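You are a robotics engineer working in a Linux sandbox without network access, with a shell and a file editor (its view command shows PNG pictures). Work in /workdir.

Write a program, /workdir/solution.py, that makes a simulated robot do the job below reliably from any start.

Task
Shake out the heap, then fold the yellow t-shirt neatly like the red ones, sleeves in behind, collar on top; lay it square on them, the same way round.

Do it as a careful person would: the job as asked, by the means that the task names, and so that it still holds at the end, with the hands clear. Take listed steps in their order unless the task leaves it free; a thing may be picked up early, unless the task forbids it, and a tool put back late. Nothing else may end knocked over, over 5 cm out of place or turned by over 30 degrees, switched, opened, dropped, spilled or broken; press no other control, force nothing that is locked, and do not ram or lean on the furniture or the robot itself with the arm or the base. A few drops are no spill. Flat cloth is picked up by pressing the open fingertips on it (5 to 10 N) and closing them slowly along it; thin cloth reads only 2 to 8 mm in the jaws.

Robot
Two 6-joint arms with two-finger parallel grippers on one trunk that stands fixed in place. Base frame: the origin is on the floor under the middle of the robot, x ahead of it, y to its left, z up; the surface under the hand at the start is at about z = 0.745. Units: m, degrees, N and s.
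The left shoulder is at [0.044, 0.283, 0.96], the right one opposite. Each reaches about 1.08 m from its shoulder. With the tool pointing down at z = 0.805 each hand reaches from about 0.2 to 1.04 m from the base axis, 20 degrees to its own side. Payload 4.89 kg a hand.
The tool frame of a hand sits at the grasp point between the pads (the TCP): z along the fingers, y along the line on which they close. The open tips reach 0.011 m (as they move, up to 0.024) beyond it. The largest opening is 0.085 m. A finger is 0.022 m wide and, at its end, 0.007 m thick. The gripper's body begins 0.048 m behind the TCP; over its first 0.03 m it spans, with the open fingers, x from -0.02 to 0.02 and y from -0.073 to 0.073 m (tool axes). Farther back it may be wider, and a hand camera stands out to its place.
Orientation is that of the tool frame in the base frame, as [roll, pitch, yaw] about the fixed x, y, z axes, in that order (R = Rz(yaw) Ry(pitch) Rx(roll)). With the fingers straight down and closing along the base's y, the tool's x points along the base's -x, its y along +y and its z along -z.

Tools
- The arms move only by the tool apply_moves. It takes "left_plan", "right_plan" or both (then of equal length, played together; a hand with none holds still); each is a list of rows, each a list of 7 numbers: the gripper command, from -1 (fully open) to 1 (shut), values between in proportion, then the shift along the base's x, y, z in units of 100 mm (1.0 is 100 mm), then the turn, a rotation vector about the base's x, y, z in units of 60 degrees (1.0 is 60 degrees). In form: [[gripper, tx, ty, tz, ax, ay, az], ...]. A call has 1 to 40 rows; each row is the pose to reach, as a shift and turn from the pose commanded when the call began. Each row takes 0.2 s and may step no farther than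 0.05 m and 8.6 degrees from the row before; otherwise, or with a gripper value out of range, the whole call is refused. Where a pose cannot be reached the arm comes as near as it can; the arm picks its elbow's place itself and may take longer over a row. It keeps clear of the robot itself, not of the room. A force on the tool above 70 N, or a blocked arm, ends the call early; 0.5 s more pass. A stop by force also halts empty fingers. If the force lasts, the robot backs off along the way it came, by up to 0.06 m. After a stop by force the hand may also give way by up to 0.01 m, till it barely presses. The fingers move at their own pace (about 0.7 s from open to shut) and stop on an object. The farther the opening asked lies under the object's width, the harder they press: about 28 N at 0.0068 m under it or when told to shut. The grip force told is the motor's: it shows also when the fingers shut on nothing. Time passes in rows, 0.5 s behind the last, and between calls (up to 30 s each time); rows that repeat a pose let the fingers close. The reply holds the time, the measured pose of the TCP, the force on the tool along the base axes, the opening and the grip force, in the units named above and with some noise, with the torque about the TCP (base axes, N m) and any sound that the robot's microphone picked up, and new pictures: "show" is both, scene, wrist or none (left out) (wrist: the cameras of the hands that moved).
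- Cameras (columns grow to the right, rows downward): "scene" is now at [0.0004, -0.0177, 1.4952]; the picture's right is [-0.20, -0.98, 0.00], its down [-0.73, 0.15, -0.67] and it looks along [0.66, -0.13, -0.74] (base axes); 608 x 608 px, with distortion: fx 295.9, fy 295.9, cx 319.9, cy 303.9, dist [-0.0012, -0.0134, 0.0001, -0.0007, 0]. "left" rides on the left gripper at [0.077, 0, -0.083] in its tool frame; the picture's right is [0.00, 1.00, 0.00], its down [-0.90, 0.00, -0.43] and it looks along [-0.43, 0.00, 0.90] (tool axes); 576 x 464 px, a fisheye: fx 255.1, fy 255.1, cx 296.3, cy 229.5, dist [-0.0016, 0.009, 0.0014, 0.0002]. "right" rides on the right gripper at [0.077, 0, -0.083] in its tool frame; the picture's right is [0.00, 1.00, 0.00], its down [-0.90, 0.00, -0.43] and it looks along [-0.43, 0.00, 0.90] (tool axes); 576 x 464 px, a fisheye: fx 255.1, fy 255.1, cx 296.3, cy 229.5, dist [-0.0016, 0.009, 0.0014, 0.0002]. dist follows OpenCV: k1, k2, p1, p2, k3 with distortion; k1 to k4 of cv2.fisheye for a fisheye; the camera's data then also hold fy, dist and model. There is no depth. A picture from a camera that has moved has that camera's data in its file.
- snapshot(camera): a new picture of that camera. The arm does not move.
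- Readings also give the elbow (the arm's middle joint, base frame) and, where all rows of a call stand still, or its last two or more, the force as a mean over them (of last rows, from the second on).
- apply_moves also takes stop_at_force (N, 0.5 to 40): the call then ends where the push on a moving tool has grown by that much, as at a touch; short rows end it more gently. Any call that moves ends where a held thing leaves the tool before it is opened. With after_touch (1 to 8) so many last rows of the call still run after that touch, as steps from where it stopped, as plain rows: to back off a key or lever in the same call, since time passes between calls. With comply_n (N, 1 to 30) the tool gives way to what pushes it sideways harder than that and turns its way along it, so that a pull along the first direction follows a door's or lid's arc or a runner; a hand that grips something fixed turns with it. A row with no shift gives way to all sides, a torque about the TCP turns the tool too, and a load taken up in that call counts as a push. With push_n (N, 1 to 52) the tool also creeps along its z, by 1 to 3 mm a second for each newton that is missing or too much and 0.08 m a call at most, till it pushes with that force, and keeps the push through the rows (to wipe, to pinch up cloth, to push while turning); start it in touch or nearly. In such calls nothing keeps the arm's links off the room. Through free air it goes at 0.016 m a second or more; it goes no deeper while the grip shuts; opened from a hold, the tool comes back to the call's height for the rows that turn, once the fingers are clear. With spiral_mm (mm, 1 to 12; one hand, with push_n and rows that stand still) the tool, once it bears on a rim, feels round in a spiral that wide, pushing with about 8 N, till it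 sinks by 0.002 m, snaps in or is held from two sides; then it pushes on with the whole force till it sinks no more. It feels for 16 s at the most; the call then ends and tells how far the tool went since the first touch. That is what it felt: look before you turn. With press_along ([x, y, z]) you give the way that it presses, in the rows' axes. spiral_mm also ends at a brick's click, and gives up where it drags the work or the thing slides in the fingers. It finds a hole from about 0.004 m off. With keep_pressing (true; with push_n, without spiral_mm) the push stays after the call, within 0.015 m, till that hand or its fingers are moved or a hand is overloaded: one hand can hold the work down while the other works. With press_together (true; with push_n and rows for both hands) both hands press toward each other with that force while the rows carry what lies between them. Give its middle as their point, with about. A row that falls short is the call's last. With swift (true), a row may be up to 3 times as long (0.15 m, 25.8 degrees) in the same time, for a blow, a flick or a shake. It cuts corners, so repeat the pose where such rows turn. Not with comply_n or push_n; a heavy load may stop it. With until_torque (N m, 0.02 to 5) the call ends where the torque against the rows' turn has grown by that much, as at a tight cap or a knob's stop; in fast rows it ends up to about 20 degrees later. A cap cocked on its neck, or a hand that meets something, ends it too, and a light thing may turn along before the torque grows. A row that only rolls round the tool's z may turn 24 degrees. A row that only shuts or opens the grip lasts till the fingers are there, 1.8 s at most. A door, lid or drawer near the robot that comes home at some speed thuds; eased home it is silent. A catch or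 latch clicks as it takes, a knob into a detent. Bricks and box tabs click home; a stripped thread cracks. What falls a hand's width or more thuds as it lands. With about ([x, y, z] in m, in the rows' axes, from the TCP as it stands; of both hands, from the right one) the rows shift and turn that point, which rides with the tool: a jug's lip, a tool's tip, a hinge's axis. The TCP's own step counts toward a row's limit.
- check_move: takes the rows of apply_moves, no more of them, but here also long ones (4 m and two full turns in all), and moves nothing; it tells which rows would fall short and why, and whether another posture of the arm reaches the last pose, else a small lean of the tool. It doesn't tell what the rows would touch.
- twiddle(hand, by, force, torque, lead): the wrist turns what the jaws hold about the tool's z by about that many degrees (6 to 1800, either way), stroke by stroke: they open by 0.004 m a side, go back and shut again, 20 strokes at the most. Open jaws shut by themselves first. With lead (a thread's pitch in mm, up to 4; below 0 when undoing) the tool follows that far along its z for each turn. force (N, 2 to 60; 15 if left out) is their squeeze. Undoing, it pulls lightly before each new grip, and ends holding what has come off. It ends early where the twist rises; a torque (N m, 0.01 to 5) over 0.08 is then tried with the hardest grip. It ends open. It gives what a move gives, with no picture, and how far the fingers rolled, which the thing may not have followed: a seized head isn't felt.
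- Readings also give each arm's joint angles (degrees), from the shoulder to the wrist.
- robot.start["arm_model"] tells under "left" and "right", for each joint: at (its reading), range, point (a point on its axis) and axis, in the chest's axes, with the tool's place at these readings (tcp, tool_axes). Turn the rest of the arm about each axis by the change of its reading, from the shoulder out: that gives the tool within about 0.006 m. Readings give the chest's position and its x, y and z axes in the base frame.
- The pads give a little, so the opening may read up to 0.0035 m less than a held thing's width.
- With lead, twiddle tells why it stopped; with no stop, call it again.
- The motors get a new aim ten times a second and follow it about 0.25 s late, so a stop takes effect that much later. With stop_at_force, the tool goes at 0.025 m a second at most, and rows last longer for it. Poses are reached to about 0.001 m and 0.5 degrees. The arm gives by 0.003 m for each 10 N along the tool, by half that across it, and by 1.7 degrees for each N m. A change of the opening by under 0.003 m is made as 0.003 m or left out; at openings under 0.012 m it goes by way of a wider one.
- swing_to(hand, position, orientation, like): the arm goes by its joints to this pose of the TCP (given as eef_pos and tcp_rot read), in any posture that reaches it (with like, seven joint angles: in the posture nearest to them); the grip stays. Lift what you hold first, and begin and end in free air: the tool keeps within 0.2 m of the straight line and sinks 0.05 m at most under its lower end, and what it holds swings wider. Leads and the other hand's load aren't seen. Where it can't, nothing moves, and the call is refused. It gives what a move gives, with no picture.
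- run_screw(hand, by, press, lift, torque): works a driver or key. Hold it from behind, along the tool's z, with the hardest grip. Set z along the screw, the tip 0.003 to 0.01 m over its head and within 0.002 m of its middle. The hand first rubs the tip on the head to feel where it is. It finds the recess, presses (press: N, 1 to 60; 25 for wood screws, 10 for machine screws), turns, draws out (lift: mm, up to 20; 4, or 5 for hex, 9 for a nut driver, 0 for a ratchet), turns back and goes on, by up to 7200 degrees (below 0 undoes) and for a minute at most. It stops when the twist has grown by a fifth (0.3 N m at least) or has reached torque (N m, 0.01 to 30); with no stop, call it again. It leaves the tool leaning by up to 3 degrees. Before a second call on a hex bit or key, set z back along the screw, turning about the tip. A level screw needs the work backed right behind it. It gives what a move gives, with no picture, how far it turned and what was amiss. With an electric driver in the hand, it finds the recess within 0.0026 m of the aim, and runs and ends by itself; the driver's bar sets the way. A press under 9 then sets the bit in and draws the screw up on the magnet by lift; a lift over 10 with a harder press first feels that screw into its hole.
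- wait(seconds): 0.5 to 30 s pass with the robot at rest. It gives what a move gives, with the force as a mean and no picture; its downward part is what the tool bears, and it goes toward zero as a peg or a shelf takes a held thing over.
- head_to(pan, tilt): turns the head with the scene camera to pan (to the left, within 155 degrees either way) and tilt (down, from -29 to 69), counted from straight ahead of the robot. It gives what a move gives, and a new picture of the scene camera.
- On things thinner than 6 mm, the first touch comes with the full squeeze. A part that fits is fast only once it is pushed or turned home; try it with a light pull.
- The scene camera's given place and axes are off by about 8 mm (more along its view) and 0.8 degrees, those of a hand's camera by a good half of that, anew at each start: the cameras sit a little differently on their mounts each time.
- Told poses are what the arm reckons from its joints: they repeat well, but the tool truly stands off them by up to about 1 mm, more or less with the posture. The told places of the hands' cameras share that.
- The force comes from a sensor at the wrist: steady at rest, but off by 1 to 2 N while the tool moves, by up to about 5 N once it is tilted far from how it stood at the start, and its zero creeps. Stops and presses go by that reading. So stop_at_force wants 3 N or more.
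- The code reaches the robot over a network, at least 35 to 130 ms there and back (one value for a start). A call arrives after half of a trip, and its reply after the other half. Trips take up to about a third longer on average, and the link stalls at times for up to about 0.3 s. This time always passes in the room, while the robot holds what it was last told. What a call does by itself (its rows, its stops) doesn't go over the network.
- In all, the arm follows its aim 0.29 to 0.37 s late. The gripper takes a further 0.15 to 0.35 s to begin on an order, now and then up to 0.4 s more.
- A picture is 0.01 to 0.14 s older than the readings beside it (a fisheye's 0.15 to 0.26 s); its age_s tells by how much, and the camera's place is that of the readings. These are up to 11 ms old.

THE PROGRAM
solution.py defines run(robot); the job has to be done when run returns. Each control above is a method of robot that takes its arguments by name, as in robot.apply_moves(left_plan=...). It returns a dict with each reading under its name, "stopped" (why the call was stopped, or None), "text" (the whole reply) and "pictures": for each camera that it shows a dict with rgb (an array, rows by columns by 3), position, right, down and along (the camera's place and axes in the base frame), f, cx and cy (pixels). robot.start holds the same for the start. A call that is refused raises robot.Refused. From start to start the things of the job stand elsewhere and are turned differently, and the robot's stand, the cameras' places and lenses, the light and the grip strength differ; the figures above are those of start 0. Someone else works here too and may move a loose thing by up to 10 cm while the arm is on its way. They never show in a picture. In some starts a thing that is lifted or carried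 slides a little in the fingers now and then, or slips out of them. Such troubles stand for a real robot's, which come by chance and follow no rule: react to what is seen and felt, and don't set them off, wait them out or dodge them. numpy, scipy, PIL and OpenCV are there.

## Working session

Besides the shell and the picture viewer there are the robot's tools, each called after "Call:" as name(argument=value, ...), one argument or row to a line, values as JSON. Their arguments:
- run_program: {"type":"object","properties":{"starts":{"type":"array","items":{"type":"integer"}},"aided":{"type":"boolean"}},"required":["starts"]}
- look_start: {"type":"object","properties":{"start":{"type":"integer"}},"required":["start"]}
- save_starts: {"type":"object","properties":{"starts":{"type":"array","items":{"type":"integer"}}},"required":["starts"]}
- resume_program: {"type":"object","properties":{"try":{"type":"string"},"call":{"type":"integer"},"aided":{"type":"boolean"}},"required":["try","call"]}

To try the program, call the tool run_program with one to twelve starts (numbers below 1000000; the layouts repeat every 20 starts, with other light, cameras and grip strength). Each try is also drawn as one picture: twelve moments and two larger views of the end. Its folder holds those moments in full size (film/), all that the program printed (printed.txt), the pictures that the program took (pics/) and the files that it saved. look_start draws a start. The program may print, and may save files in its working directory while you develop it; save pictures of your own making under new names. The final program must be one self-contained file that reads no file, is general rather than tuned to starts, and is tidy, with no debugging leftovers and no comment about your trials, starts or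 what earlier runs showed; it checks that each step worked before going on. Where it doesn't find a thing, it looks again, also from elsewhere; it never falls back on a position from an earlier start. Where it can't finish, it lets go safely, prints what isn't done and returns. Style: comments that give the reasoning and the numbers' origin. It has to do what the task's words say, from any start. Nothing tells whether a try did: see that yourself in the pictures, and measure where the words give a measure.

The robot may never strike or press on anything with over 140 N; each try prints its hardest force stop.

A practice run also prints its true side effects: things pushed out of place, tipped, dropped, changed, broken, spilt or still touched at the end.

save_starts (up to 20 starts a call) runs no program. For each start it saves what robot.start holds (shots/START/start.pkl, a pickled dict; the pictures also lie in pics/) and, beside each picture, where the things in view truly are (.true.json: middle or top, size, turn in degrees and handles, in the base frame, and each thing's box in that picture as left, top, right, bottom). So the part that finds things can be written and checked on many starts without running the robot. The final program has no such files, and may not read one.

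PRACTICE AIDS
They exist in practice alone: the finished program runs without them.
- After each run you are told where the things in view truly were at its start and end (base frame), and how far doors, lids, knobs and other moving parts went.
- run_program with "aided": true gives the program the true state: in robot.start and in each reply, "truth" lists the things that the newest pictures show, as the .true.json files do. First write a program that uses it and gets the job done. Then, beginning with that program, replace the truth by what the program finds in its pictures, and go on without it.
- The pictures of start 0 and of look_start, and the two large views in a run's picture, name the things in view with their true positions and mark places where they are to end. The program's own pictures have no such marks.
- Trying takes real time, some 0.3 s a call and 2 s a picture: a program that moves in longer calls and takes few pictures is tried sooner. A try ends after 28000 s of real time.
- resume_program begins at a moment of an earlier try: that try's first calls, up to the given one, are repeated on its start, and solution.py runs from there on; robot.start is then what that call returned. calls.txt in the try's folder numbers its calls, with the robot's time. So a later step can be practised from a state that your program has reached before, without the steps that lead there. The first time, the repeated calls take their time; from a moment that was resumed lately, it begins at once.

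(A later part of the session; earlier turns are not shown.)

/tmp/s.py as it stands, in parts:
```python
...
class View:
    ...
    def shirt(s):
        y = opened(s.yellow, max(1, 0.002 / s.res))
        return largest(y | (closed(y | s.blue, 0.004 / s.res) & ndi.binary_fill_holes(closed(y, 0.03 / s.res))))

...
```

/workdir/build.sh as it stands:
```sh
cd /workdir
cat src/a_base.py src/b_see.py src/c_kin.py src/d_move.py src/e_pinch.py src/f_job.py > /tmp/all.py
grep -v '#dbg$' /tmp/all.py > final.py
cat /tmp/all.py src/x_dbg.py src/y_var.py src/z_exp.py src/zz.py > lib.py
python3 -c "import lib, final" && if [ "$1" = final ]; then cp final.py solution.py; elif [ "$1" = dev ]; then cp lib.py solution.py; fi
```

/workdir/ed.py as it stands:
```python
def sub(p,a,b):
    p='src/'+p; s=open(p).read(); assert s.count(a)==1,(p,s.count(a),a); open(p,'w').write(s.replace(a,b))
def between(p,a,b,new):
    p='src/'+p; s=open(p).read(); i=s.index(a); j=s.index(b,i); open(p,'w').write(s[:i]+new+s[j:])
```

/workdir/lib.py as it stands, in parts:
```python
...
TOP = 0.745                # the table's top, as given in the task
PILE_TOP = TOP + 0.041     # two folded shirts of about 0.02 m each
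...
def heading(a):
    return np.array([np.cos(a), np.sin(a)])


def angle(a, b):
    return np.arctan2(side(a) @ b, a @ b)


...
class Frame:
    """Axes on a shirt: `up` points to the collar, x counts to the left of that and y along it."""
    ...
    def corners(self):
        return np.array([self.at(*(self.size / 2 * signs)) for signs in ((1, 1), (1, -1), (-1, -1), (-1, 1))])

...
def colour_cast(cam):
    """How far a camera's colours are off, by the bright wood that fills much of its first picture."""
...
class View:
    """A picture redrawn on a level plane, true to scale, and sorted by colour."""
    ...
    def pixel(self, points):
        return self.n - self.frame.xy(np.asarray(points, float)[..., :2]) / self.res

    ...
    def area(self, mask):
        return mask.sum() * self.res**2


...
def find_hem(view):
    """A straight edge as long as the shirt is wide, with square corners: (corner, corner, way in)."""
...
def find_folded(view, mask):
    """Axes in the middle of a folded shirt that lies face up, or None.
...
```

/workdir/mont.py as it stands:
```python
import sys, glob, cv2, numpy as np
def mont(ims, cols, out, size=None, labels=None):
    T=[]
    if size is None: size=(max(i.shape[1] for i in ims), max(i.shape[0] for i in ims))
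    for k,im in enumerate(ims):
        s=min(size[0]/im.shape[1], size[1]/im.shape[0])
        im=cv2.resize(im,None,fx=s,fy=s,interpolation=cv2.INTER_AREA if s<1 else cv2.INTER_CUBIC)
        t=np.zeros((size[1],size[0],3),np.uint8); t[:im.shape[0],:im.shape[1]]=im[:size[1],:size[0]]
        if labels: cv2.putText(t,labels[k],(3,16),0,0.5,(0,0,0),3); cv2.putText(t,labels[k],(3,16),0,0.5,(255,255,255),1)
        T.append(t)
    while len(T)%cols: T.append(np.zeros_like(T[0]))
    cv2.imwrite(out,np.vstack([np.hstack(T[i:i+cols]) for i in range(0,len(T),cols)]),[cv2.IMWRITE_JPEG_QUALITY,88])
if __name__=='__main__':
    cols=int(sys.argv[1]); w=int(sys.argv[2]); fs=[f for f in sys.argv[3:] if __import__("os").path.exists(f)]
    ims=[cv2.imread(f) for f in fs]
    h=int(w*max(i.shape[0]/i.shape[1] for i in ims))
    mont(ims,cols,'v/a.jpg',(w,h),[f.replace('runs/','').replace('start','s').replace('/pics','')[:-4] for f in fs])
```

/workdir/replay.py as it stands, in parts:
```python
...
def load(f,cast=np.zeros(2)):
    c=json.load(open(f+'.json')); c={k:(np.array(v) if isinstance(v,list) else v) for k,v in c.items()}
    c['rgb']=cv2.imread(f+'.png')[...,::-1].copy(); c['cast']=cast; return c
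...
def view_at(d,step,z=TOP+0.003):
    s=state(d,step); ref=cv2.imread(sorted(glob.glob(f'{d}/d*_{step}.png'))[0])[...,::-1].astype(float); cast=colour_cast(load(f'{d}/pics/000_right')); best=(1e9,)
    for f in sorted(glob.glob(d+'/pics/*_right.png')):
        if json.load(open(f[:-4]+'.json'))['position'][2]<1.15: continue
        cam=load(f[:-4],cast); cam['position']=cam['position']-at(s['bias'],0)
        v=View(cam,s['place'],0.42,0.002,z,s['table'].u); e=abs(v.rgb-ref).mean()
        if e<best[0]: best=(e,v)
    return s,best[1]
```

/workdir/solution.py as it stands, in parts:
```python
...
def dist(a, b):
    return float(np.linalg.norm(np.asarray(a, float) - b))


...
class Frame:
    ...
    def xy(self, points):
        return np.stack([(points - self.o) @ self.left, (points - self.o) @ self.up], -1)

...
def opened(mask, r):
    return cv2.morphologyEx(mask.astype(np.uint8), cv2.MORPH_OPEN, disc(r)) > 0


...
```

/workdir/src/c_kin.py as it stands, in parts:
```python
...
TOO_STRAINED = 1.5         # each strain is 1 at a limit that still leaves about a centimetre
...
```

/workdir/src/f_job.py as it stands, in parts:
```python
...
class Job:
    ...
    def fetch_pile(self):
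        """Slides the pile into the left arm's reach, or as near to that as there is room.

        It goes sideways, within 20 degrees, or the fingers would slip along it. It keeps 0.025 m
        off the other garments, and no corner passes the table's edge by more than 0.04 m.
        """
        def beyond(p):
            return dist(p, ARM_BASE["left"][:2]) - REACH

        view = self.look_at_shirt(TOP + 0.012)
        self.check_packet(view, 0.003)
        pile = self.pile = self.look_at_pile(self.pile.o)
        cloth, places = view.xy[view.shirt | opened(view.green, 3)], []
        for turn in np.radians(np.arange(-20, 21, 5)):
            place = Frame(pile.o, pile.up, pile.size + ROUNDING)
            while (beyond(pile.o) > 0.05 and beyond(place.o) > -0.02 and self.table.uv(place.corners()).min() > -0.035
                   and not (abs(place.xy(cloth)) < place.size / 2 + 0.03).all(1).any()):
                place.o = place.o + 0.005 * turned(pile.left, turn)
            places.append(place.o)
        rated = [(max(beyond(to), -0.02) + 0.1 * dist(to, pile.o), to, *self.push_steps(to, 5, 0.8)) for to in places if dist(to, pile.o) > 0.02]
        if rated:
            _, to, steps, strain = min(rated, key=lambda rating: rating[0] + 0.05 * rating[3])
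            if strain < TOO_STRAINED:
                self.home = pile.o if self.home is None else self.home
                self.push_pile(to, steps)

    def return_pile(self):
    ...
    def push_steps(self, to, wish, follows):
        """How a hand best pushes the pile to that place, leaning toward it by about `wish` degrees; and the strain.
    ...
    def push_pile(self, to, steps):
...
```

```bash
cd /workdir && python3 - <<'E'
from ed import *
sub('f_job.py','''        rated = [(max(beyond(to), -0.02) + 0.1 * dist(to, pile.o), to, *self.push_steps(to, 5, 0.8)) for to in places if dist(to, pile.o) > 0.02]
        if rated:
            _, to, steps, strain = min(rated, key=lambda rating: rating[0] + 0.05 * rating[3])
            if strain < TOO_STRAINED:
                self.home = pile.o if self.home is None else self.home
                self.push_pile(to, steps)
''','''            if dist(place.o, pile.o) > 0.02:
                steps, strain = self.push_steps(place.o, 5, 0.8)
                if strain < TOO_STRAINED:
                    rated.append((max(beyond(place.o), -0.02) + 0.1 * dist(place.o, pile.o) + 0.05 * strain, place.o, steps))
        if rated:
            self.home = pile.o if self.home is None else self.home
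            self.push_pile(*min(rated, key=lambda rating: rating[0])[1:])
''')
sub('f_job.py','''            places.append(place.o)
''','')
sub('f_job.py','cloth, places = view.xy[view.shirt | opened(view.green, 3)], []','cloth, rated = view.xy[view.shirt | opened(view.green, 3)], []')
sub('f_job.py','''        It goes sideways, within 20 degrees, or the fingers would slip along it. It keeps 0.025 m
        off the other garments, and no corner passes the table's edge by more than 0.04 m.''','''        Up to 0.05 m beyond that reach, a slanting drape does as well. The pile goes sideways, within
        20 degrees, or the fingers would slip along it. It keeps 0.025 m off the other garments, and
        no corner passes the table's edge by more than 0.04 m.''')
E
sh build.sh final && python3 echo.py 049 1077 1076 2>&1 | grep slide; cat src/c_kin.py; python3 -m pyflakes solution.py 2>/dev/null | head; grep -n -i "trial\|start [0-9]\|earlier\|layout\|runs\b" solution.py
```

```text
  slide ['right'] [-0.064, 0.2] 0.0 [0.0, 0.0] {}
  slide ['right'] [0.084, -0.2] 0.0 [-1.175, -24.972] {}
  slide ['right'] [-0.061, 0.066] 0.651 [31.057, -16.138] {'rroll': (0.7, 2)}
# --------------------------------------------------------------------------------- arm postures

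# Link lengths and the arms' first axes, read off robot.start["arm_model"]; TIP is how far the
# shut fingertips reach beyond the TCP.
UPPER, FORE, OFFSET, WRIST, HAND, TIP = 0.425, 0.392, 0.134, 0.100, 0.242, 0.0235
ARM_BASE = {"left": np.array([0.06, 0.42, 0.96]), "right": np.array([0.06, -0.42, 0.96])}
# Balls that cover an arm: upper arm and elbow, forearm and wrist, gripper, then camera and fingers.
RADII = np.array([0.06] * 7 + [0.05] * 8 + [0.05, 0.045, 0.045, 0.04] + [0.025, 0.03, 0.03, 0.015])
UPPER_ARM, FROM_WRIST, BEFORE_FINGERS = slice(0, 5), slice(14, None), slice(0, -3)
REACH = 1.0                # from those axes, the table can be pinched this far away without strain
TOO_STRAINED = 1.5         # each strain is 1 at a limit that still leaves about a centimetre


def tool(across, lean):
    """Fingers down and closing along `across`, then leaned to point toward `lean` (in degrees)."""
    y, lean = at(unit(across), 0), np.asarray(lean, float)
    upright = Rot.from_matrix(np.column_stack([np.cross(y, -Z), y, -Z]))
    return Rot.from_rotvec(np.stack([lean[..., 1], -lean[..., 0], 0 * lean[..., 0]], -1), degrees=True) * upright


def ramp(x, easy, limit):
    return np.maximum(0, (x - easy) / (limit - easy))**2


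def clear_of(*beyond):
    """The distance from a block, given the distances beyond its faces."""
    d = np.stack(beyond)
    return np.linalg.norm(np.maximum(d, 0), axis=0) + np.minimum(d.max(0), 0)


def posture(hand, tip, turns, table):
    """Strain, covering balls and last joint (degrees) of an arm, elbow up, for each tool orientation."""
    sign, base = (1.0 if hand == "right" else -1.0), ARM_BASE[hand]
    x, y, z = np.moveaxis(turns.as_matrix().reshape(-1, 3, 3), -1, 0)
    tcp = tip - TIP * z
    flange = tcp - HAND * z
    # Upper arm and forearm swing in one upright plane, which passes the flange at OFFSET.
    d = flange - base
    radius = np.hypot(d[:, 0], d[:, 1])
    bearing = np.arctan2(d[:, 1], d[:, 0]) - sign * np.arcsin(np.minimum(OFFSET / radius, 1))
    ahead = np.stack([np.cos(bearing), np.sin(bearing), 0 * bearing], -1)
    normal = np.cross(Z, ahead)
    link = np.cross(z, normal)
    bend = np.linalg.norm(link, axis=-1)          # 0 where the wrist is singular
    link /= bend[:, None] + 1e-9
    wrist = flange - WRIST * link
    out, rise = ((wrist - base) * ahead).sum(-1), wrist[:, 2] - base[2]
    span = np.hypot(out, rise)
    fold = np.arccos(np.clip((span**2 - UPPER**2 - FORE**2) / (2 * UPPER * FORE), -1, 1))
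    pitch = np.arctan2(out, rise) - np.arctan2(FORE * np.sin(fold), UPPER + FORE * np.cos(fold))
    elbow = base + UPPER * (np.sin(pitch)[:, None] * ahead + np.cos(pitch)[:, None] * Z)
    roll = np.degrees(np.arctan2(-(y * link).sum(-1), -(x * link).sum(-1)))

    def line(a, b, n):
        return [a + (b - a) * t for t in np.linspace(0, 1, n)]

    aside = sign * OFFSET * normal
    balls = np.stack(line(base + aside, elbow + aside, 6) + line(elbow, wrist - aside, 7)
                     + line(wrist - aside, wrist + 0.15 * aside, 3)[1:] + line(flange - 0.02 * z, tcp - 0.08 * z, 4)
                     + [tcp + 0.077 * x - 0.083 * z, tcp - 0.05 * z + 0.04 * y, tcp - 0.05 * z - 0.04 * y, tcp], 1)
    u, v = np.moveaxis(table.uv(balls), -1, 0)
    bx, by, bz = np.moveaxis(balls, -1, 0)

    def gap(distances, part=slice(None)):
        return (distances - RADII)[:, part].min(-1)

    own = np.linalg.norm(balls[:, FROM_WRIST, None] - balls[:, None, UPPER_ARM], axis=-1).min((1, 2))
    strains = [
        ramp(span, 0.775, 0.812), ramp(span, 0.25, 0.17), ramp(radius, 0.23, 0.16), ramp(out, 0.08, 0.0),
        ramp(bend, 0.55, 0.25), ramp(abs(roll), 130, 168), ramp(own, 0.19, 0.145),
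        # The robot's own mounting plate and the post of its head.
        ramp(gap(clear_of(bx - 0.135, bz - 0.81), FROM_WRIST), 0.05, 0.018),
        ramp(gap(clear_of(bx, abs(by) - 0.03), FROM_WRIST), 0.08, 0.04),
        # The furniture round the table, measured from its corner in the pictures: the wall shelf
        # behind its left end, the rack in front of its right end, the wall, and the top itself.
        ramp(gap(clear_of(0.46 - u, v + 0.01, 1.04 - bz)), 0.05, 0.01),
        ramp(gap(clear_of(u, 0.91 - v, bz - 1.32)), 0.05, 0.01),
        ramp(gap(0.8 - u), 0.08, 0.02),
        ramp(gap(bz - min(tip[2], PILE_TOP), BEFORE_FINGERS), 0.025, 0.003)]
    posture.terms = dict(zip("span fold axis back wrist roll own plate head shelf rack wall top".split(), strains))  #dbg
    return sum(strains), balls, roll


def crowding(a, b):
    """The strain between each of one arm's postures and each of the other's."""
    gaps = np.linalg.norm(a[:, None, :, None] - b[None, :, None, :], axis=-1) - RADII[:, None] - RADII
    return ramp(gaps.min((2, 3)), 0.06, 0.015)


class Goal:
    """A place for the fingertips, the line on which they close and their opening (None: as it is).

    The tool leans as told unless that strains the arm; `give` (degrees) says how readily it departs
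    from that. With `level` it departs only about the closing line, so that both tips still touch.
    """

    def __init__(self, p, across, width=None, lean=(0, 0), level=False, give=50):
        self.p, self.across, self.width = np.array(p, float), unit(across), width
        self.lean, self.level, self.give = np.asarray(lean, float), level, give

    def dip(self, opening):
        """How far the lowest corner of the leaning fingers lies under the point between their tips."""
        tilts = np.radians([self.lean @ side(self.across), self.lean @ self.across])
        return abs(np.sin(tilts)) @ [0.009, opening / 2 + 0.005]

    def leans(self):
        if self.level:
            return self.lean + np.arange(-40, 41, 5.0)[:, None] * side(self.across)
        rings = [(0, 1), (8, 8), (16, 8), (25, 12), (35, 12), (47, 16), (58, 16), (68, 24)]
        return np.array([self.lean] + [r * heading(2 * np.pi * k / n) for r, n in rings for k in range(n)])


def best_leans(goals, table, standing, before):
    """Leans for the goals {hand: Goal}, their strain, and the lesser cost of leaning otherwise than
    wished or than `before`. `standing` lists the balls of an arm that holds still."""
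    options = {}
    for hand, goal in goals.items():
        leans = goal.leans()
        strain, balls, _ = posture(hand, goal.p, tool(goal.across, leans), table)
        strain += sum(crowding(balls, other)[:, 0] for other in standing)
        cost = 0.4 * (np.linalg.norm(leans - goal.lean, axis=1) / goal.give)**2
        if hand in before:
            cost += 0.2 * (np.linalg.norm(leans - before[hand].lean, axis=1) / 50)**2
        keep = np.argsort(strain + cost)[:30]
        options[hand] = leans[keep], strain[keep], cost[keep], balls[keep]
    if len(options) == 1:
        (hand, (leans, strain, cost, _)), = options.items()
        return {hand: leans[0]}, strain[0], cost[0]
    leans, strain, cost, balls = zip(options["left"], options["right"])
    strain = strain[0][:, None] + strain[1] + crowding(*balls)
    cost = cost[0][:, None] + cost[1]
    i, j = np.unravel_index(np.argmin(strain + cost), strain.shape)
    return {"left": leans[0][i], "right": leans[1][j]}, strain[i, j], cost[i, j]


810:    """Goals for both hands, `gap` apart on a line that runs from the left to the right one."""
```

```bash
cd /workdir && mkdir -p old/src12 && cp src/*.py old/src12/ && cp solution.py old/final1.py && cmp solution.py final.py
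```

```text
(no output)
```

Call:
run_program(
  starts=[2080,2081,2082,2083,2084,2085,2086,2087,2088,2089,2090,2091],
)

```text
start 2080: the program ran to its end; ended at 278 s after 104 calls; force stops 0; side effects: none; picture: runs/050_start2080/film.png
truly, at the start (base frame, m): yellow t-shirt middle [0.667, -0.001, 0.777], its own corners (two of the hem, then the upper outer ends) [[0.635, 0.05, 0.746], [0.692, 0.011, 0.746], [0.681, -0.107, 0.748], [0.639, -0.036, 0.746]], the middle of its top edge [0.639, -0.023, 0.804], 18% lying open; folded red t-shirt middle [0.543, -0.503, 0.776], turned -98.0 degrees; folded red t-shirt middle [0.553, -0.507, 0.755], turned -100.0 degrees; switch base leaflet middle [0.979, 0.362, 1.213], turned -90.0 degrees
truly, at the end (base frame, m): yellow t-shirt middle [0.54, -0.512, 0.797], its own corners (two of the hem, then the upper outer ends) [[0.673, -0.49, 0.793], [0.646, -0.579, 0.796], [0.534, -0.573, 0.806], [0.578, -0.485, 0.792]], the middle of its top edge [0.647, -0.523, 0.793], 30% lying open; folded red t-shirt middle [0.543, -0.503, 0.776], turned -98.0 degrees; folded red t-shirt middle [0.553, -0.507, 0.755], turned -100.0 degrees
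truly, parts that move: white mailer left inner wall turns from 90 (shut) to 0 (open) degrees: 0 at the start, 0 to 0 on the way, 0 at the end
The yellow shirt lies folded on the pile.

start 2081: the program ran to its end; ended at 292 s after 99 calls; force stops 0; side effects: none; picture: runs/050_start2081/film.png
truly, at the start (base frame, m): yellow t-shirt middle [0.79, 0.119, 0.777], its own corners (two of the hem, then the upper outer ends) [[0.768, 0.175, 0.746], [0.817, 0.126, 0.746], [0.784, 0.012, 0.749], [0.756, 0.09, 0.746]], the middle of its top edge [0.758, 0.103, 0.804], 18% lying open; folded red t-shirt middle [0.675, -0.451, 0.776], turned -103.0 degrees; folded red t-shirt middle [0.685, -0.453, 0.755], turned -105.0 degrees
truly, at the end (base frame, m): yellow t-shirt middle [0.668, -0.442, 0.797], its own corners (two of the hem, then the upper outer ends) [[0.813, -0.437, 0.792], [0.783, -0.533, 0.788], [0.666, -0.489, 0.795], [0.678, -0.37, 0.801]], the middle of its top edge [0.768, -0.457, 0.793], 30% lying open; folded red t-shirt middle [0.67, -0.439, 0.776], turned -105.0 degrees; folded red t-shirt middle [0.677, -0.453, 0.755], turned -106.0 degrees
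truly, parts that move: white mailer left inner wall turns from 90 (shut) to 0 (open) degrees: 0 at the start, 0 to 0 on the way, 0 at the end
The yellow shirt lies folded on the pile.

start 2082: the program ran to its end; ended at 274 s after 100 calls; force stops 0; side effects: none; picture: runs/050_start2082/film.png
truly, at the start (base frame, m): yellow t-shirt middle [0.743, -0.102, 0.777], its own corners (two of the hem, then the upper outer ends) [[0.712, -0.05, 0.746], [0.768, -0.091, 0.746], [0.753, -0.209, 0.749], [0.713, -0.136, 0.746]], the middle of its top edge [0.713, -0.123, 0.804], 18% lying open; folded red t-shirt middle [0.666, -0.529, 0.776], turned -116.0 degrees; folded red t-shirt middle [0.676, -0.524, 0.755], turned -118.0 degrees
truly, at the end (base frame, m): yellow t-shirt middle [0.659, -0.517, 0.798], its own corners (two of the hem, then the upper outer ends) [[0.801, -0.53, 0.794], [0.731, -0.616, 0.802], [0.592, -0.603, 0.801], [0.697, -0.46, 0.804]], the middle of its top edge [0.761, -0.561, 0.802], 29% lying open; folded red t-shirt middle [0.663, -0.521, 0.776], turned -120.0 degrees; folded red t-shirt middle [0.669, -0.525, 0.755], turned -121.0 degrees
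truly, parts that move: white mailer left inner wall turns from 90 (shut) to 0 (open) degrees: 0 at the start, 0 to 0 on the way, 0 at the end
The yellow shirt lies folded on the pile.

start 2083: the program ran to its end; ended at 265 s after 99 calls; force stops 0; side effects: none; picture: runs/050_start2083/film.png
truly, at the start (base frame, m): yellow t-shirt middle [0.736, -0.114, 0.777], its own corners (two of the hem, then the upper outer ends) [[0.697, -0.067, 0.746], [0.759, -0.098, 0.746], [0.765, -0.216, 0.749], [0.713, -0.152, 0.746]], the middle of its top edge [0.711, -0.139, 0.804], 18% lying open; switch base leaflet middle [1.029, 0.312, 1.213], turned -90.0 degrees; folded red t-shirt middle [0.628, -0.582, 0.776], turned -62.0 degrees; folded red t-shirt middle [0.634, -0.573, 0.755], turned -65.0 degrees
truly, at the end (base frame, m): yellow t-shirt middle [0.612, -0.583, 0.798], its own corners (two of the hem, then the upper outer ends) [[0.72, -0.492, 0.798], [0.751, -0.577, 0.793], [0.663, -0.659, 0.803], [0.554, -0.544, 0.797]], the middle of its top edge [0.713, -0.533, 0.802], 28% lying open; folded red t-shirt middle [0.623, -0.575, 0.776], turned -65.0 degrees; folded red t-shirt middle [0.634, -0.575, 0.755], turned -67.0 degrees
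truly, parts that move: white mailer left inner wall turns from 90 (shut) to 0 (open) degrees: 0 at the start, 0 to 0 on the way, 0 at the end
The yellow shirt lies folded on the pile.

start 2084: the program ran to its end; ended at 280 s after 98 calls; force stops 0; side effects: none; picture: runs/050_start2084/film.png
truly, at the start (base frame, m): yellow t-shirt middle [0.601, -0.05, 0.777], its own corners (two of the hem, then the upper outer ends) [[0.591, 0.01, 0.746], [0.628, -0.048, 0.746], [0.574, -0.153, 0.748], [0.561, -0.072, 0.746]], the middle of its top edge [0.566, -0.059, 0.804], 18% lying open; switch base leaflet middle [0.879, 0.362, 1.213], turned -90.0 degrees; folded red t-shirt middle [0.479, -0.57, 0.776], turned -114.0 degrees; folded red t-shirt middle [0.489, -0.566, 0.755], turned -117.0 degrees
truly, at the end (base frame, m): yellow t-shirt middle [0.474, -0.558, 0.798], its own corners (two of the hem, then the upper outer ends) [[0.614, -0.545, 0.791], [0.571, -0.659, 0.793], [0.471, -0.624, 0.796], [0.49, -0.51, 0.795]], the middle of its top edge [0.559, -0.62, 0.796], 27% lying open; folded red t-shirt middle [0.477, -0.556, 0.776], turned -118.0 degrees; folded red t-shirt middle [0.481, -0.563, 0.755], turned -119.0 degrees
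truly, parts that move: white mailer left inner wall turns from 90 (shut) to 0 (open) degrees: 0 at the start, 0 to 0 on the way, 0 at the end
The yellow shirt lies folded on the pile.

start 2085: the program ran to its end; ended at 244 s after 92 calls; force stops 0; side effects: none; picture: runs/050_start2085/film.png
truly, at the start (base frame, m): yellow t-shirt middle [0.602, 0.034, 0.777], its own corners (two of the hem, then the upper outer ends) [[0.575, 0.089, 0.746], [0.627, 0.044, 0.746], [0.605, -0.072, 0.748], [0.57, 0.003, 0.746]], the middle of its top edge [0.571, 0.016, 0.804], 18% lying open; folded red t-shirt middle [0.551, -0.432, 0.776], turned -72.0 degrees; folded red t-shirt middle [0.56, -0.419, 0.755], turned -74.0 degrees; switch base leaflet middle [0.929, 0.412, 1.213], turned -90.0 degrees; green shorts middle [0.951, 0.014, 0.776], its own corners (two of the hem, then the upper outer ends) [[0.988, -0.017, 0.746], [1.025, 0.08, 0.747], [0.834, 0.08, 0.747], [0.909, -0.039, 0.747]], the middle of its top edge [0.85, -0.072, 0.746], 22% lying open
truly, at the end (base frame, m): yellow t-shirt middle [0.546, -0.438, 0.798], its own corners (two of the hem, then the upper outer ends) [[0.655, -0.368, 0.799], [0.67, -0.429, 0.794], [0.593, -0.505, 0.798], [0.532, -0.384, 0.795]], the middle of its top edge [0.648, -0.403, 0.793], 27% lying open; folded red t-shirt middle [0.551, -0.433, 0.776], turned -72.0 degrees; folded red t-shirt middle [0.56, -0.419, 0.755], turned -74.0 degrees
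truly, parts that move: white mailer left inner wall turns from 90 (shut) to 0 (open) degrees: 0 at the start, 0 to 0 on the way, 0 at the end
The yellow shirt lies folded on the pile.

start 2086: the program ran to its end; ended at 276 s after 100 calls; force stops 0; side effects: none; picture: runs/050_start2086/film.png
truly, at the start (base frame, m): yellow t-shirt middle [0.724, 0.041, 0.777], its own corners (two of the hem, then the upper outer ends) [[0.718, 0.102, 0.746], [0.751, 0.041, 0.746], [0.688, -0.059, 0.748], [0.682, 0.023, 0.746]], the middle of its top edge [0.688, 0.035, 0.804], 18% lying open; switch base leaflet middle [1.029, 0.412, 1.213], turned -90.0 degrees; folded red t-shirt middle [0.67, -0.473, 0.776], turned -77.0 degrees; folded red t-shirt middle [0.68, -0.46, 0.755], turned -79.0 degrees
truly, at the end (base frame, m): yellow t-shirt middle [0.654, -0.469, 0.798], its own corners (two of the hem, then the upper outer ends) [[0.783, -0.423, 0.793], [0.779, -0.498, 0.796], [0.637, -0.515, 0.8], [0.629, -0.393, 0.798]], the middle of its top edge [0.76, -0.457, 0.793], 27% lying open; folded red t-shirt middle [0.66, -0.472, 0.776], turned -84.0 degrees; folded red t-shirt middle [0.672, -0.469, 0.755], turned -85.0 degrees
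truly, parts that move: white mailer left inner wall turns from 90 (shut) to 0 (open) degrees: 0 at the start, 0 to 0 on the way, 0 at the end
The yellow shirt lies folded on the pile.

start 2087: the program ran to its end; ended at 249 s after 92 calls; force stops 0; side effects: none; picture: runs/050_start2087/film.png
truly, at the start (base frame, m): yellow t-shirt middle [0.665, 0.096, 0.777], its own corners (two of the hem, then the upper outer ends) [[0.64, 0.151, 0.746], [0.691, 0.105, 0.746], [0.665, -0.011, 0.749], [0.632, 0.065, 0.746]], the middle of its top edge [0.634, 0.078, 0.804], 18% lying open; folded red t-shirt middle [0.611, -0.389, 0.776], turned -60.0 degrees; folded red t-shirt middle [0.617, -0.381, 0.755], turned -63.0 degrees; switch base leaflet middle [0.979, 0.462, 1.213], turned -90.0 degrees
truly, at the end (base frame, m): yellow t-shirt middle [0.607, -0.39, 0.798], its own corners (two of the hem, then the upper outer ends) [[0.702, -0.311, 0.795], [0.746, -0.378, 0.793], [0.645, -0.455, 0.8], [0.563, -0.323, 0.798]], the middle of its top edge [0.705, -0.343, 0.798], 28% lying open; folded red t-shirt middle [0.611, -0.389, 0.776], turned -60.0 degrees; folded red t-shirt middle [0.617, -0.381, 0.755], turned -63.0 degrees
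truly, parts that move: white mailer left inner wall turns from 90 (shut) to 0 (open) degrees: 0 at the start, 0 to 0 on the way, 0 at the end
The yellow shirt lies folded on the pile.

start 2088: the program ran to its end; ended at 251 s after 94 calls; force stops 0; side effects: none; picture: runs/050_start2088/film.png
truly, at the start (base frame, m): yellow t-shirt middle [0.538, 0.04, 0.777], its own corners (two of the hem, then the upper outer ends) [[0.513, 0.096, 0.746], [0.563, 0.048, 0.746], [0.536, -0.067, 0.749], [0.504, 0.009, 0.746]], the middle of its top edge [0.506, 0.023, 0.804], 18% lying open; switch base leaflet middle [0.829, 0.412, 1.213], turned -90.0 degrees; green shorts middle [0.851, 0.014, 0.776], its own corners (two of the hem, then the upper outer ends) [[0.888, -0.017, 0.746], [0.925, 0.08, 0.747], [0.734, 0.08, 0.747], [0.809, -0.039, 0.747]], the middle of its top edge [0.75, -0.072, 0.746], 22% lying open; folded red t-shirt middle [0.455, -0.507, 0.776], turned -75.0 degrees
truly, at the end (base frame, m): yellow t-shirt middle [0.449, -0.508, 0.797], its own corners (two of the hem, then the upper outer ends) [[0.568, -0.426, 0.791], [0.593, -0.528, 0.794], [0.483, -0.577, 0.801], [0.422, -0.461, 0.795]], the middle of its top edge [0.542, -0.462, 0.793], 30% lying open; folded red t-shirt middle [0.455, -0.507, 0.776], turned -75.0 degrees; folded red t-shirt middle [0.465, -0.494, 0.755], turned -78.0 degrees
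truly, parts that move: white mailer left inner wall turns from 90 (shut) to 0 (open) degrees: 0 at the start, 0 to 0 on the way, 0 at the end
The yellow shirt lies folded on the pile.

start 2089: the program ran to its end; ended at 1800 s after 698 calls; force stops 1, the hardest at 70 N; side effects: none; picture: runs/050_start2089/film.png
truly, at the start (base frame, m): yellow t-shirt middle [0.771, -0.343, 0.777], its own corners (two of the hem, then the upper outer ends) [[0.77, -0.282, 0.746], [0.799, -0.345, 0.746], [0.729, -0.441, 0.749], [0.729, -0.358, 0.746]], the middle of its top edge [0.735, -0.347, 0.804], 18% lying open; folded red t-shirt middle [0.703, -0.851, 0.776], turned -62.0 degrees; folded red t-shirt middle [0.709, -0.842, 0.755], turned -64.0 degrees
truly, at the end (base frame, m): yellow t-shirt middle [0.677, -0.362, 0.751], its own corners (two of the hem, then the upper outer ends) [[0.924, -0.267, 0.772], [0.907, -0.353, 0.759], [0.587, -0.591, 0.748], [0.565, -0.33, 0.754]], the middle of its top edge [0.457, -0.36, 0.747], 66% lying open; folded red t-shirt middle [0.703, -0.851, 0.776], turned -62.0 degrees; folded red t-shirt middle [0.709, -0.842, 0.755], turned -64.0 degrees
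truly, parts that move: white mailer left inner wall turns from 90 (shut) to 0 (open) degrees: 0 at the start, 0 to 0 on the way, 0 at the end
Setback in lay_flat: the hem does not show
Setback in lay_flat: the hem does not show
Setback in shake_out: stopped in row 1 (right hand): the force on the tool passed its limit at 70 N (the readings are from after the stop); the commanded pose is now the measured one
Setback in lay_flat: the hem does not show
Setback in lay_flat: the hem does not show
Setback in fold_right_side: a pinch caught too little cloth
Not done: fold_right_side, fold_in_half, fetch_pile, carry, square_up, return_pile, pat_flat

start 2090: the program ran to its end; ended at 267 s after 93 calls; force stops 0; side effects: none; picture: runs/050_start2090/film.png
truly, at the start (base frame, m): yellow t-shirt middle [0.61, 0.265, 0.777], its own corners (two of the hem, then the upper outer ends) [[0.597, 0.324, 0.746], [0.637, 0.267, 0.746], [0.585, 0.161, 0.749], [0.57, 0.242, 0.746]], the middle of its top edge [0.575, 0.255, 0.804], 18% lying open; folded red t-shirt middle [0.428, -0.213, 0.776], turned -104.0 degrees; folded red t-shirt middle [0.438, -0.214, 0.755], turned -107.0 degrees
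truly, at the end (base frame, m): yellow t-shirt middle [0.424, -0.207, 0.797], its own corners (two of the hem, then the upper outer ends) [[0.552, -0.183, 0.795], [0.524, -0.287, 0.793], [0.438, -0.29, 0.796], [0.469, -0.117, 0.8]], the middle of its top edge [0.528, -0.241, 0.795], 28% lying open; folded red t-shirt middle [0.428, -0.213, 0.776], turned -104.0 degrees; folded red t-shirt middle [0.438, -0.214, 0.755], turned -107.0 degrees
truly, parts that move: white mailer left inner wall turns from 90 (shut) to 0 (open) degrees: 0 at the start, 0 to 0 on the way, 0 at the end
The yellow shirt lies folded on the pile.

start 2091: the program ran to its end; ended at 256 s after 94 calls; force stops 0; side effects: none; picture: runs/050_start2091/film.png
truly, at the start (base frame, m): yellow t-shirt middle [0.69, 0.034, 0.777], its own corners (two of the hem, then the upper outer ends) [[0.649, 0.079, 0.746], [0.712, 0.05, 0.746], [0.722, -0.068, 0.749], [0.668, -0.006, 0.746]], the middle of its top edge [0.665, 0.008, 0.804], 18% lying open; switch base leaflet middle [1.029, 0.412, 1.213], turned -90.0 degrees; folded red t-shirt middle [0.59, -0.472, 0.776], turned -81.0 degrees
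truly, at the end (base frame, m): yellow t-shirt middle [0.587, -0.472, 0.798], its own corners (two of the hem, then the upper outer ends) [[0.702, -0.422, 0.792], [0.682, -0.498, 0.803], [0.622, -0.543, 0.796], [0.601, -0.397, 0.795]], the middle of its top edge [0.703, -0.465, 0.792], 27% lying open; folded red t-shirt middle [0.59, -0.472, 0.776], turned -81.0 degrees; folded red t-shirt middle [0.602, -0.461, 0.755], turned -84.0 degrees
truly, parts that move: white mailer left inner wall turns from 90 (shut) to 0 (open) degrees: 0 at the start, 0 to 0 on the way, 0 at the end
The yellow shirt lies folded on the pile.
```

```bash
cd /workdir && cat > judge.py <<'E'
"""Last picture of each try, with the true red shirts' outlines and the packet's measures."""
from replay import *
from mont import mont
run=sys.argv[1]; T=ast.literal_eval(open(f'truth_{run}.txt').read()); ims=[];L=[]
for n,(yel,top,bot) in T.items():
    d=f'runs/{run}_start{n}'
    cam=load(sorted(glob.glob(d+'/pics/*_right.png'))[-1][:-4],colour_cast(load(d+'/pics/000_right')))
    reds=[Frame(r[:2],heading(np.radians(r[2]+90)),np.array([.215,.244])) for r in (top,bot)]
    v=View(cam,top[:2],0.42,0.002,PILE_TOP+0.015); p=find_folded(v,v.shirt)
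    fine=View(cam,top[:2],0.17,0.001,PILE_TOP+0.015,reds[0].up)
    im=fine.rgb[...,::-1].copy(); cv2.polylines(im,[fine.pixel(reds[0].corners()).round().astype(np.int32)],True,(255,0,0),1)
    def edges(r):
        c=r.xy(np.array(yel)); return (abs(c)+abs(p.size-r.size)/2).max().round(3)
    print(n,'size',p.size.round(3),'turn %.1f'%np.degrees(angle(reds[0].up,p.up)),'out %.3f fill %.3f'%(p.sticks_out,p.fill),'true middle off',reds[0].xy(np.array(yel)).round(3),'worst edge top/bottom',edges(reds[0]),edges(reds[1]))
    ims.append(im);L.append(str(n))
mont(ims,4,'v/a.jpg',(400,400),L)
E
cat > truth_050.txt <<'E'
{2080:((0.54,-0.512),(0.543,-0.503,-98),(0.553,-0.507,-100)),
2081:((0.668,-0.442),(0.67,-0.439,-105),(0.677,-0.453,-106)),
2082:((0.659,-0.517),(0.663,-0.521,-120),(0.669,-0.525,-121)),
2083:((0.612,-0.583),(0.623,-0.575,-65),(0.634,-0.575,-67)),
2084:((0.474,-0.558),(0.477,-0.556,-118),(0.481,-0.563,-119)),
2085:((0.546,-0.438),(0.551,-0.433,-72),(0.56,-0.419,-74)),
2086:((0.654,-0.469),(0.66,-0.472,-84),(0.672,-0.469,-85)),
2087:((0.607,-0.39),(0.611,-0.389,-60),(0.617,-0.381,-63)),
2088:((0.449,-0.508),(0.455,-0.507,-75),(0.465,-0.494,-78)),
2090:((0.424,-0.207),(0.428,-0.213,-104),(0.438,-0.214,-107)),
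2091:((0.587,-0.472),(0.59,-0.472,-81),(0.602,-0.461,-84))}
E
python3 judge.py 050
```

```text
2080 size [0.211 0.236] turn -2.9 out 0.005 fill 0.978 true middle off [-0.009 -0.002] worst edge top/bottom 0.011 0.016
2081 size [0.212 0.245] turn 0.4 out 0.005 fill 0.971 true middle off [-0.003 -0.001] worst edge top/bottom 0.005 0.012
2082 size [0.228 0.238] turn 1.7 out 0.008 fill 0.950 true middle off [ 0.001 -0.005] worst edge top/bottom 0.008 0.016
2083 size [0.205 0.241] turn -1.9 out 0.004 fill 0.979 true middle off [-0.003 -0.013] worst edge top/bottom 0.015 0.025
2084 size [0.222 0.238] turn 0.9 out 0.011 fill 0.923 true middle off [-0.003 -0.002] worst edge top/bottom 0.007 0.011
2085 size [0.205 0.233] turn -1.1 out 0.007 fill 0.977 true middle off [-0.003 -0.006] worst edge top/bottom 0.012 0.024
2086 size [0.197 0.238] turn -0.7 out 0.002 fill 0.982 true middle off [ 0.004 -0.006] worst edge top/bottom 0.013 0.021
2087 size [0.205 0.238] turn -2.3 out 0.003 fill 0.980 true middle off [ 0.001 -0.004] worst edge top/bottom 0.007 0.016
2088 size [0.215 0.245] turn 1.2 out 0.005 fill 0.971 true middle off [ 0.001 -0.006] worst edge top/bottom 0.006 0.019
2090 size [0.215 0.228] turn -0.3 out 0.006 fill 0.974 true middle off [ 0.005 -0.005] worst edge top/bottom 0.013 0.023
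2091 size [0.215 0.237] turn -4.7 out 0.009 fill 0.953 true middle off [ 0.    -0.003] worst edge top/bottom 0.007 0.02
```

View /workdir/v/a.jpg

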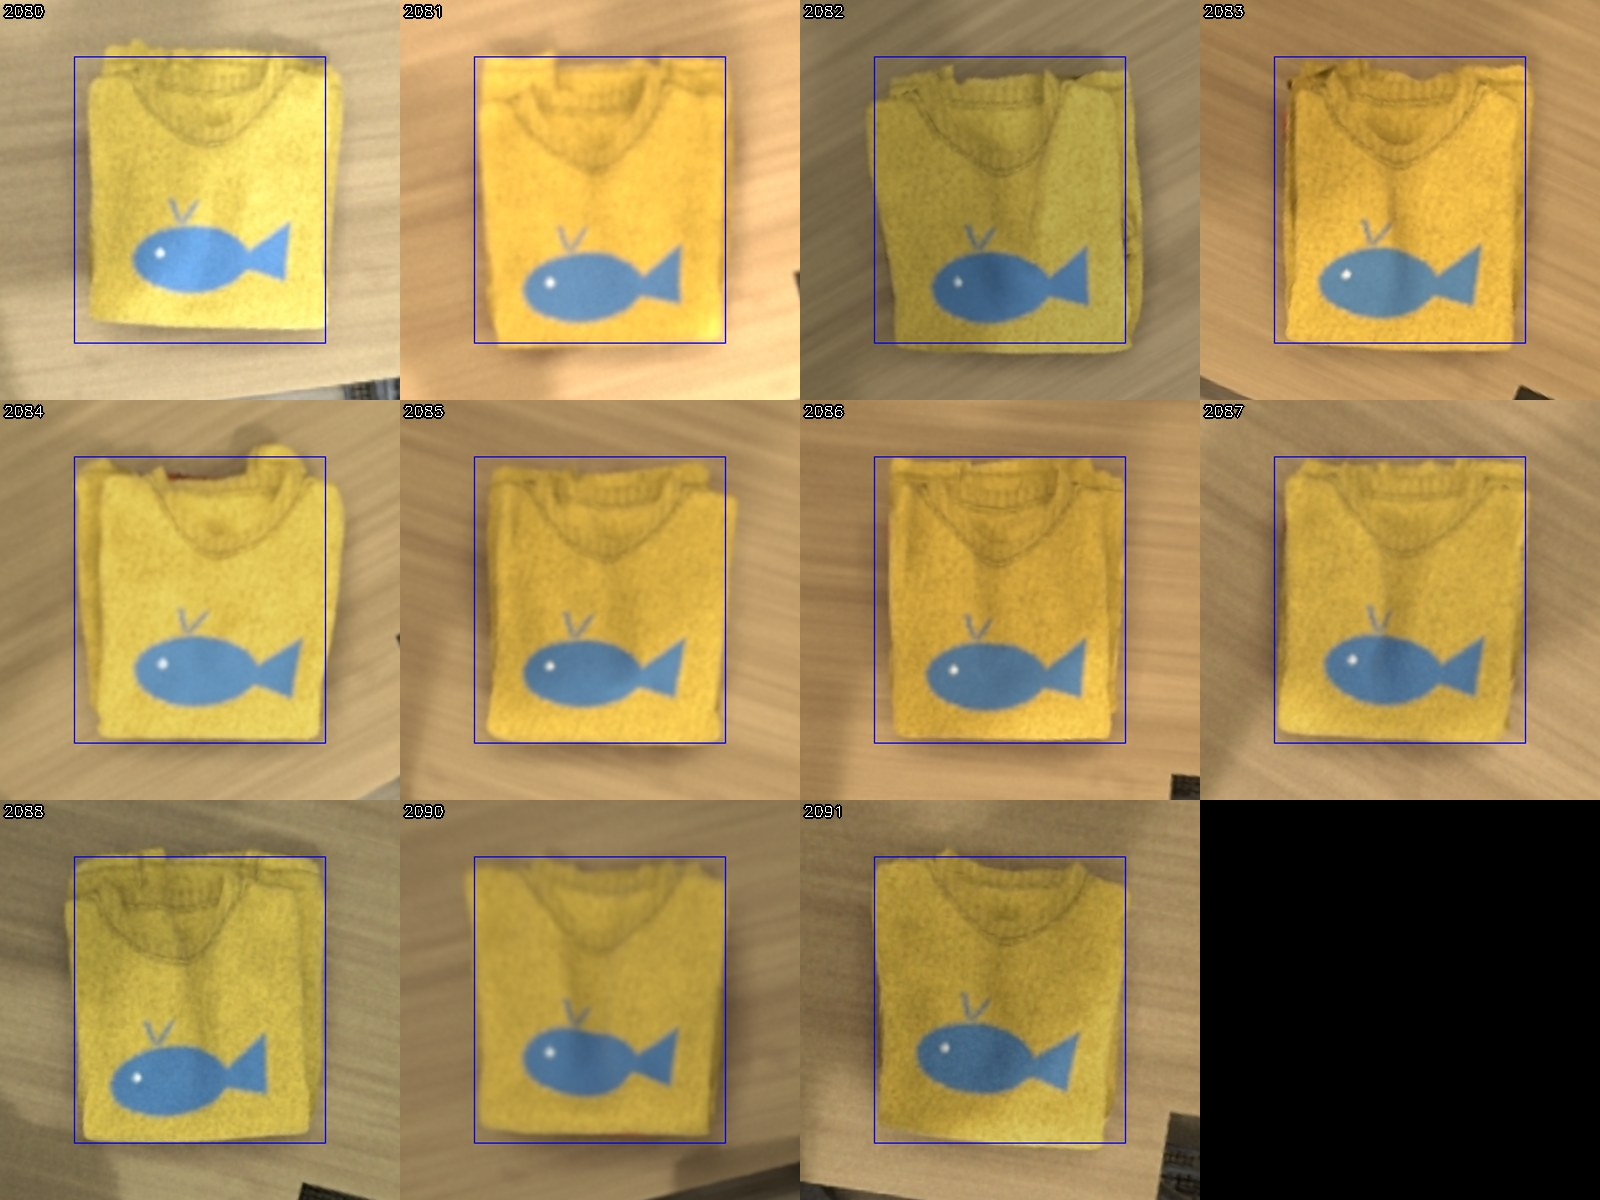

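View /workdir/runs/050_start2089/film.png

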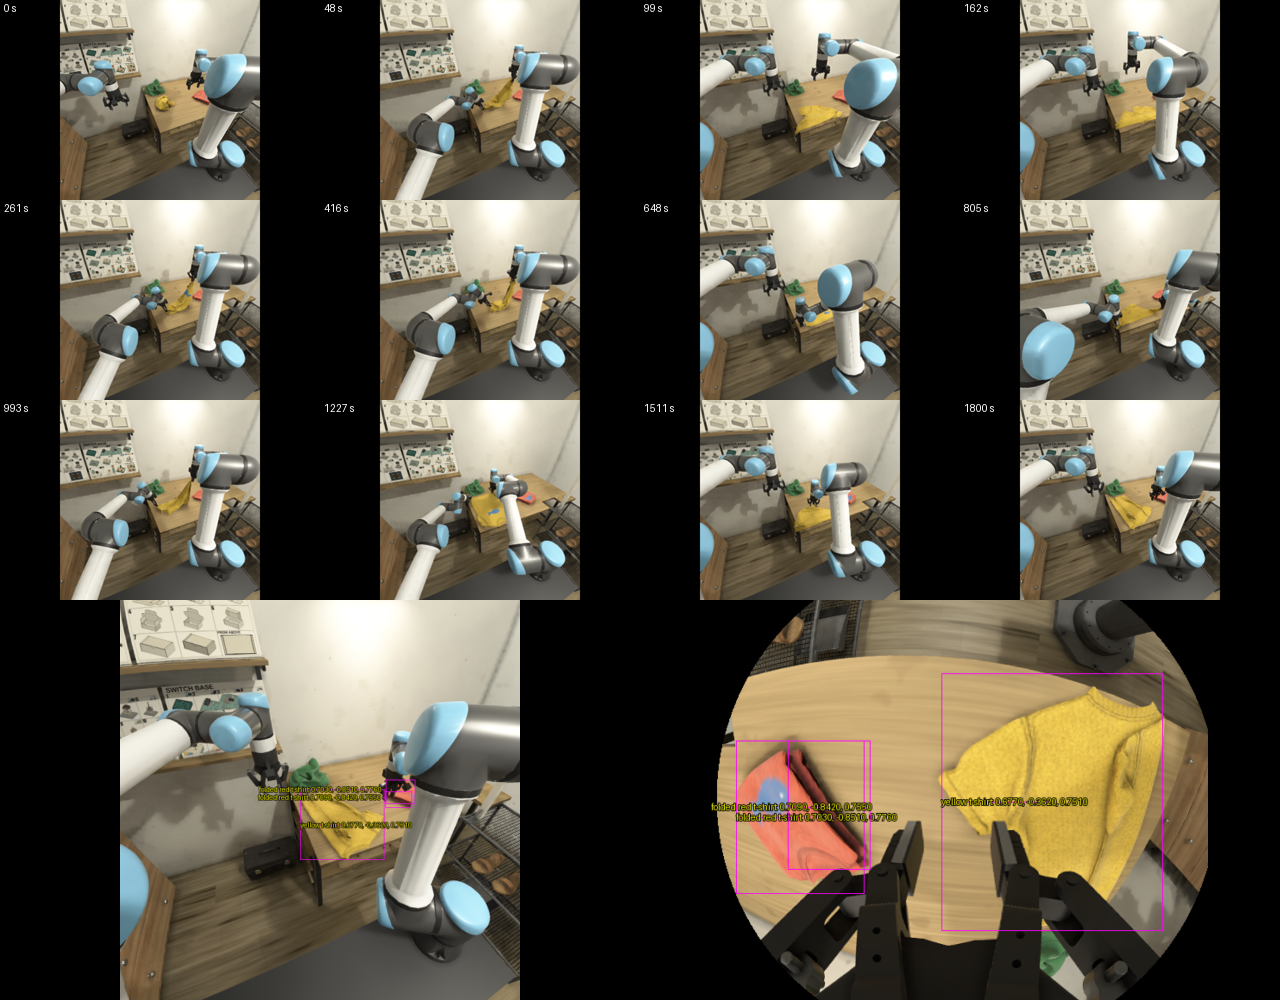

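```bash
cd /workdir && cat > overs.py <<'E'
from replay import *
from mont import mont
d=sys.argv[1]; cast=colour_cast(load(d+'/pics/000_right')); ims=[];L=[]
for f in sorted(glob.glob(d+'/pics/*_right.png'),key=lambda f:int(f.split('/')[-1].split('_')[0])):
    cam=load(f[:-4],cast)
    if cam['position'][2]<1.2 or cam['position'][2]>1.26 or cam['position'][1]<-0.6: continue
    v=View(cam,[0.7,-0.42],0.42,0.002,TOP+.003)
    if v.area(v.shirt)<0.01: continue
    try: h=find_hem(v)
    except Exception as e: h=None
    im=v.rgb[...,::-1].copy(); cv2.drawContours(im,cv2.findContours(v.shirt.astype(np.uint8),cv2.RETR_LIST,1)[0],-1,(255,0,255),1)
    if h: cv2.polylines(im,[v.pixel(np.array(h[:2])).round().astype(np.int32)],True,(255,0,0),3)
    ims.append(im[50:380,40:370]); L.append(f.split('/')[-1][:-10])
print(len(ims)); mont(ims[:48],8,'v/a.jpg',(240,240),L[:48])
E
time python3 overs.py runs/050_start2089
```

```text
58
real	0m4.394s
user	0m4.109s
sys	0m0.347s
```

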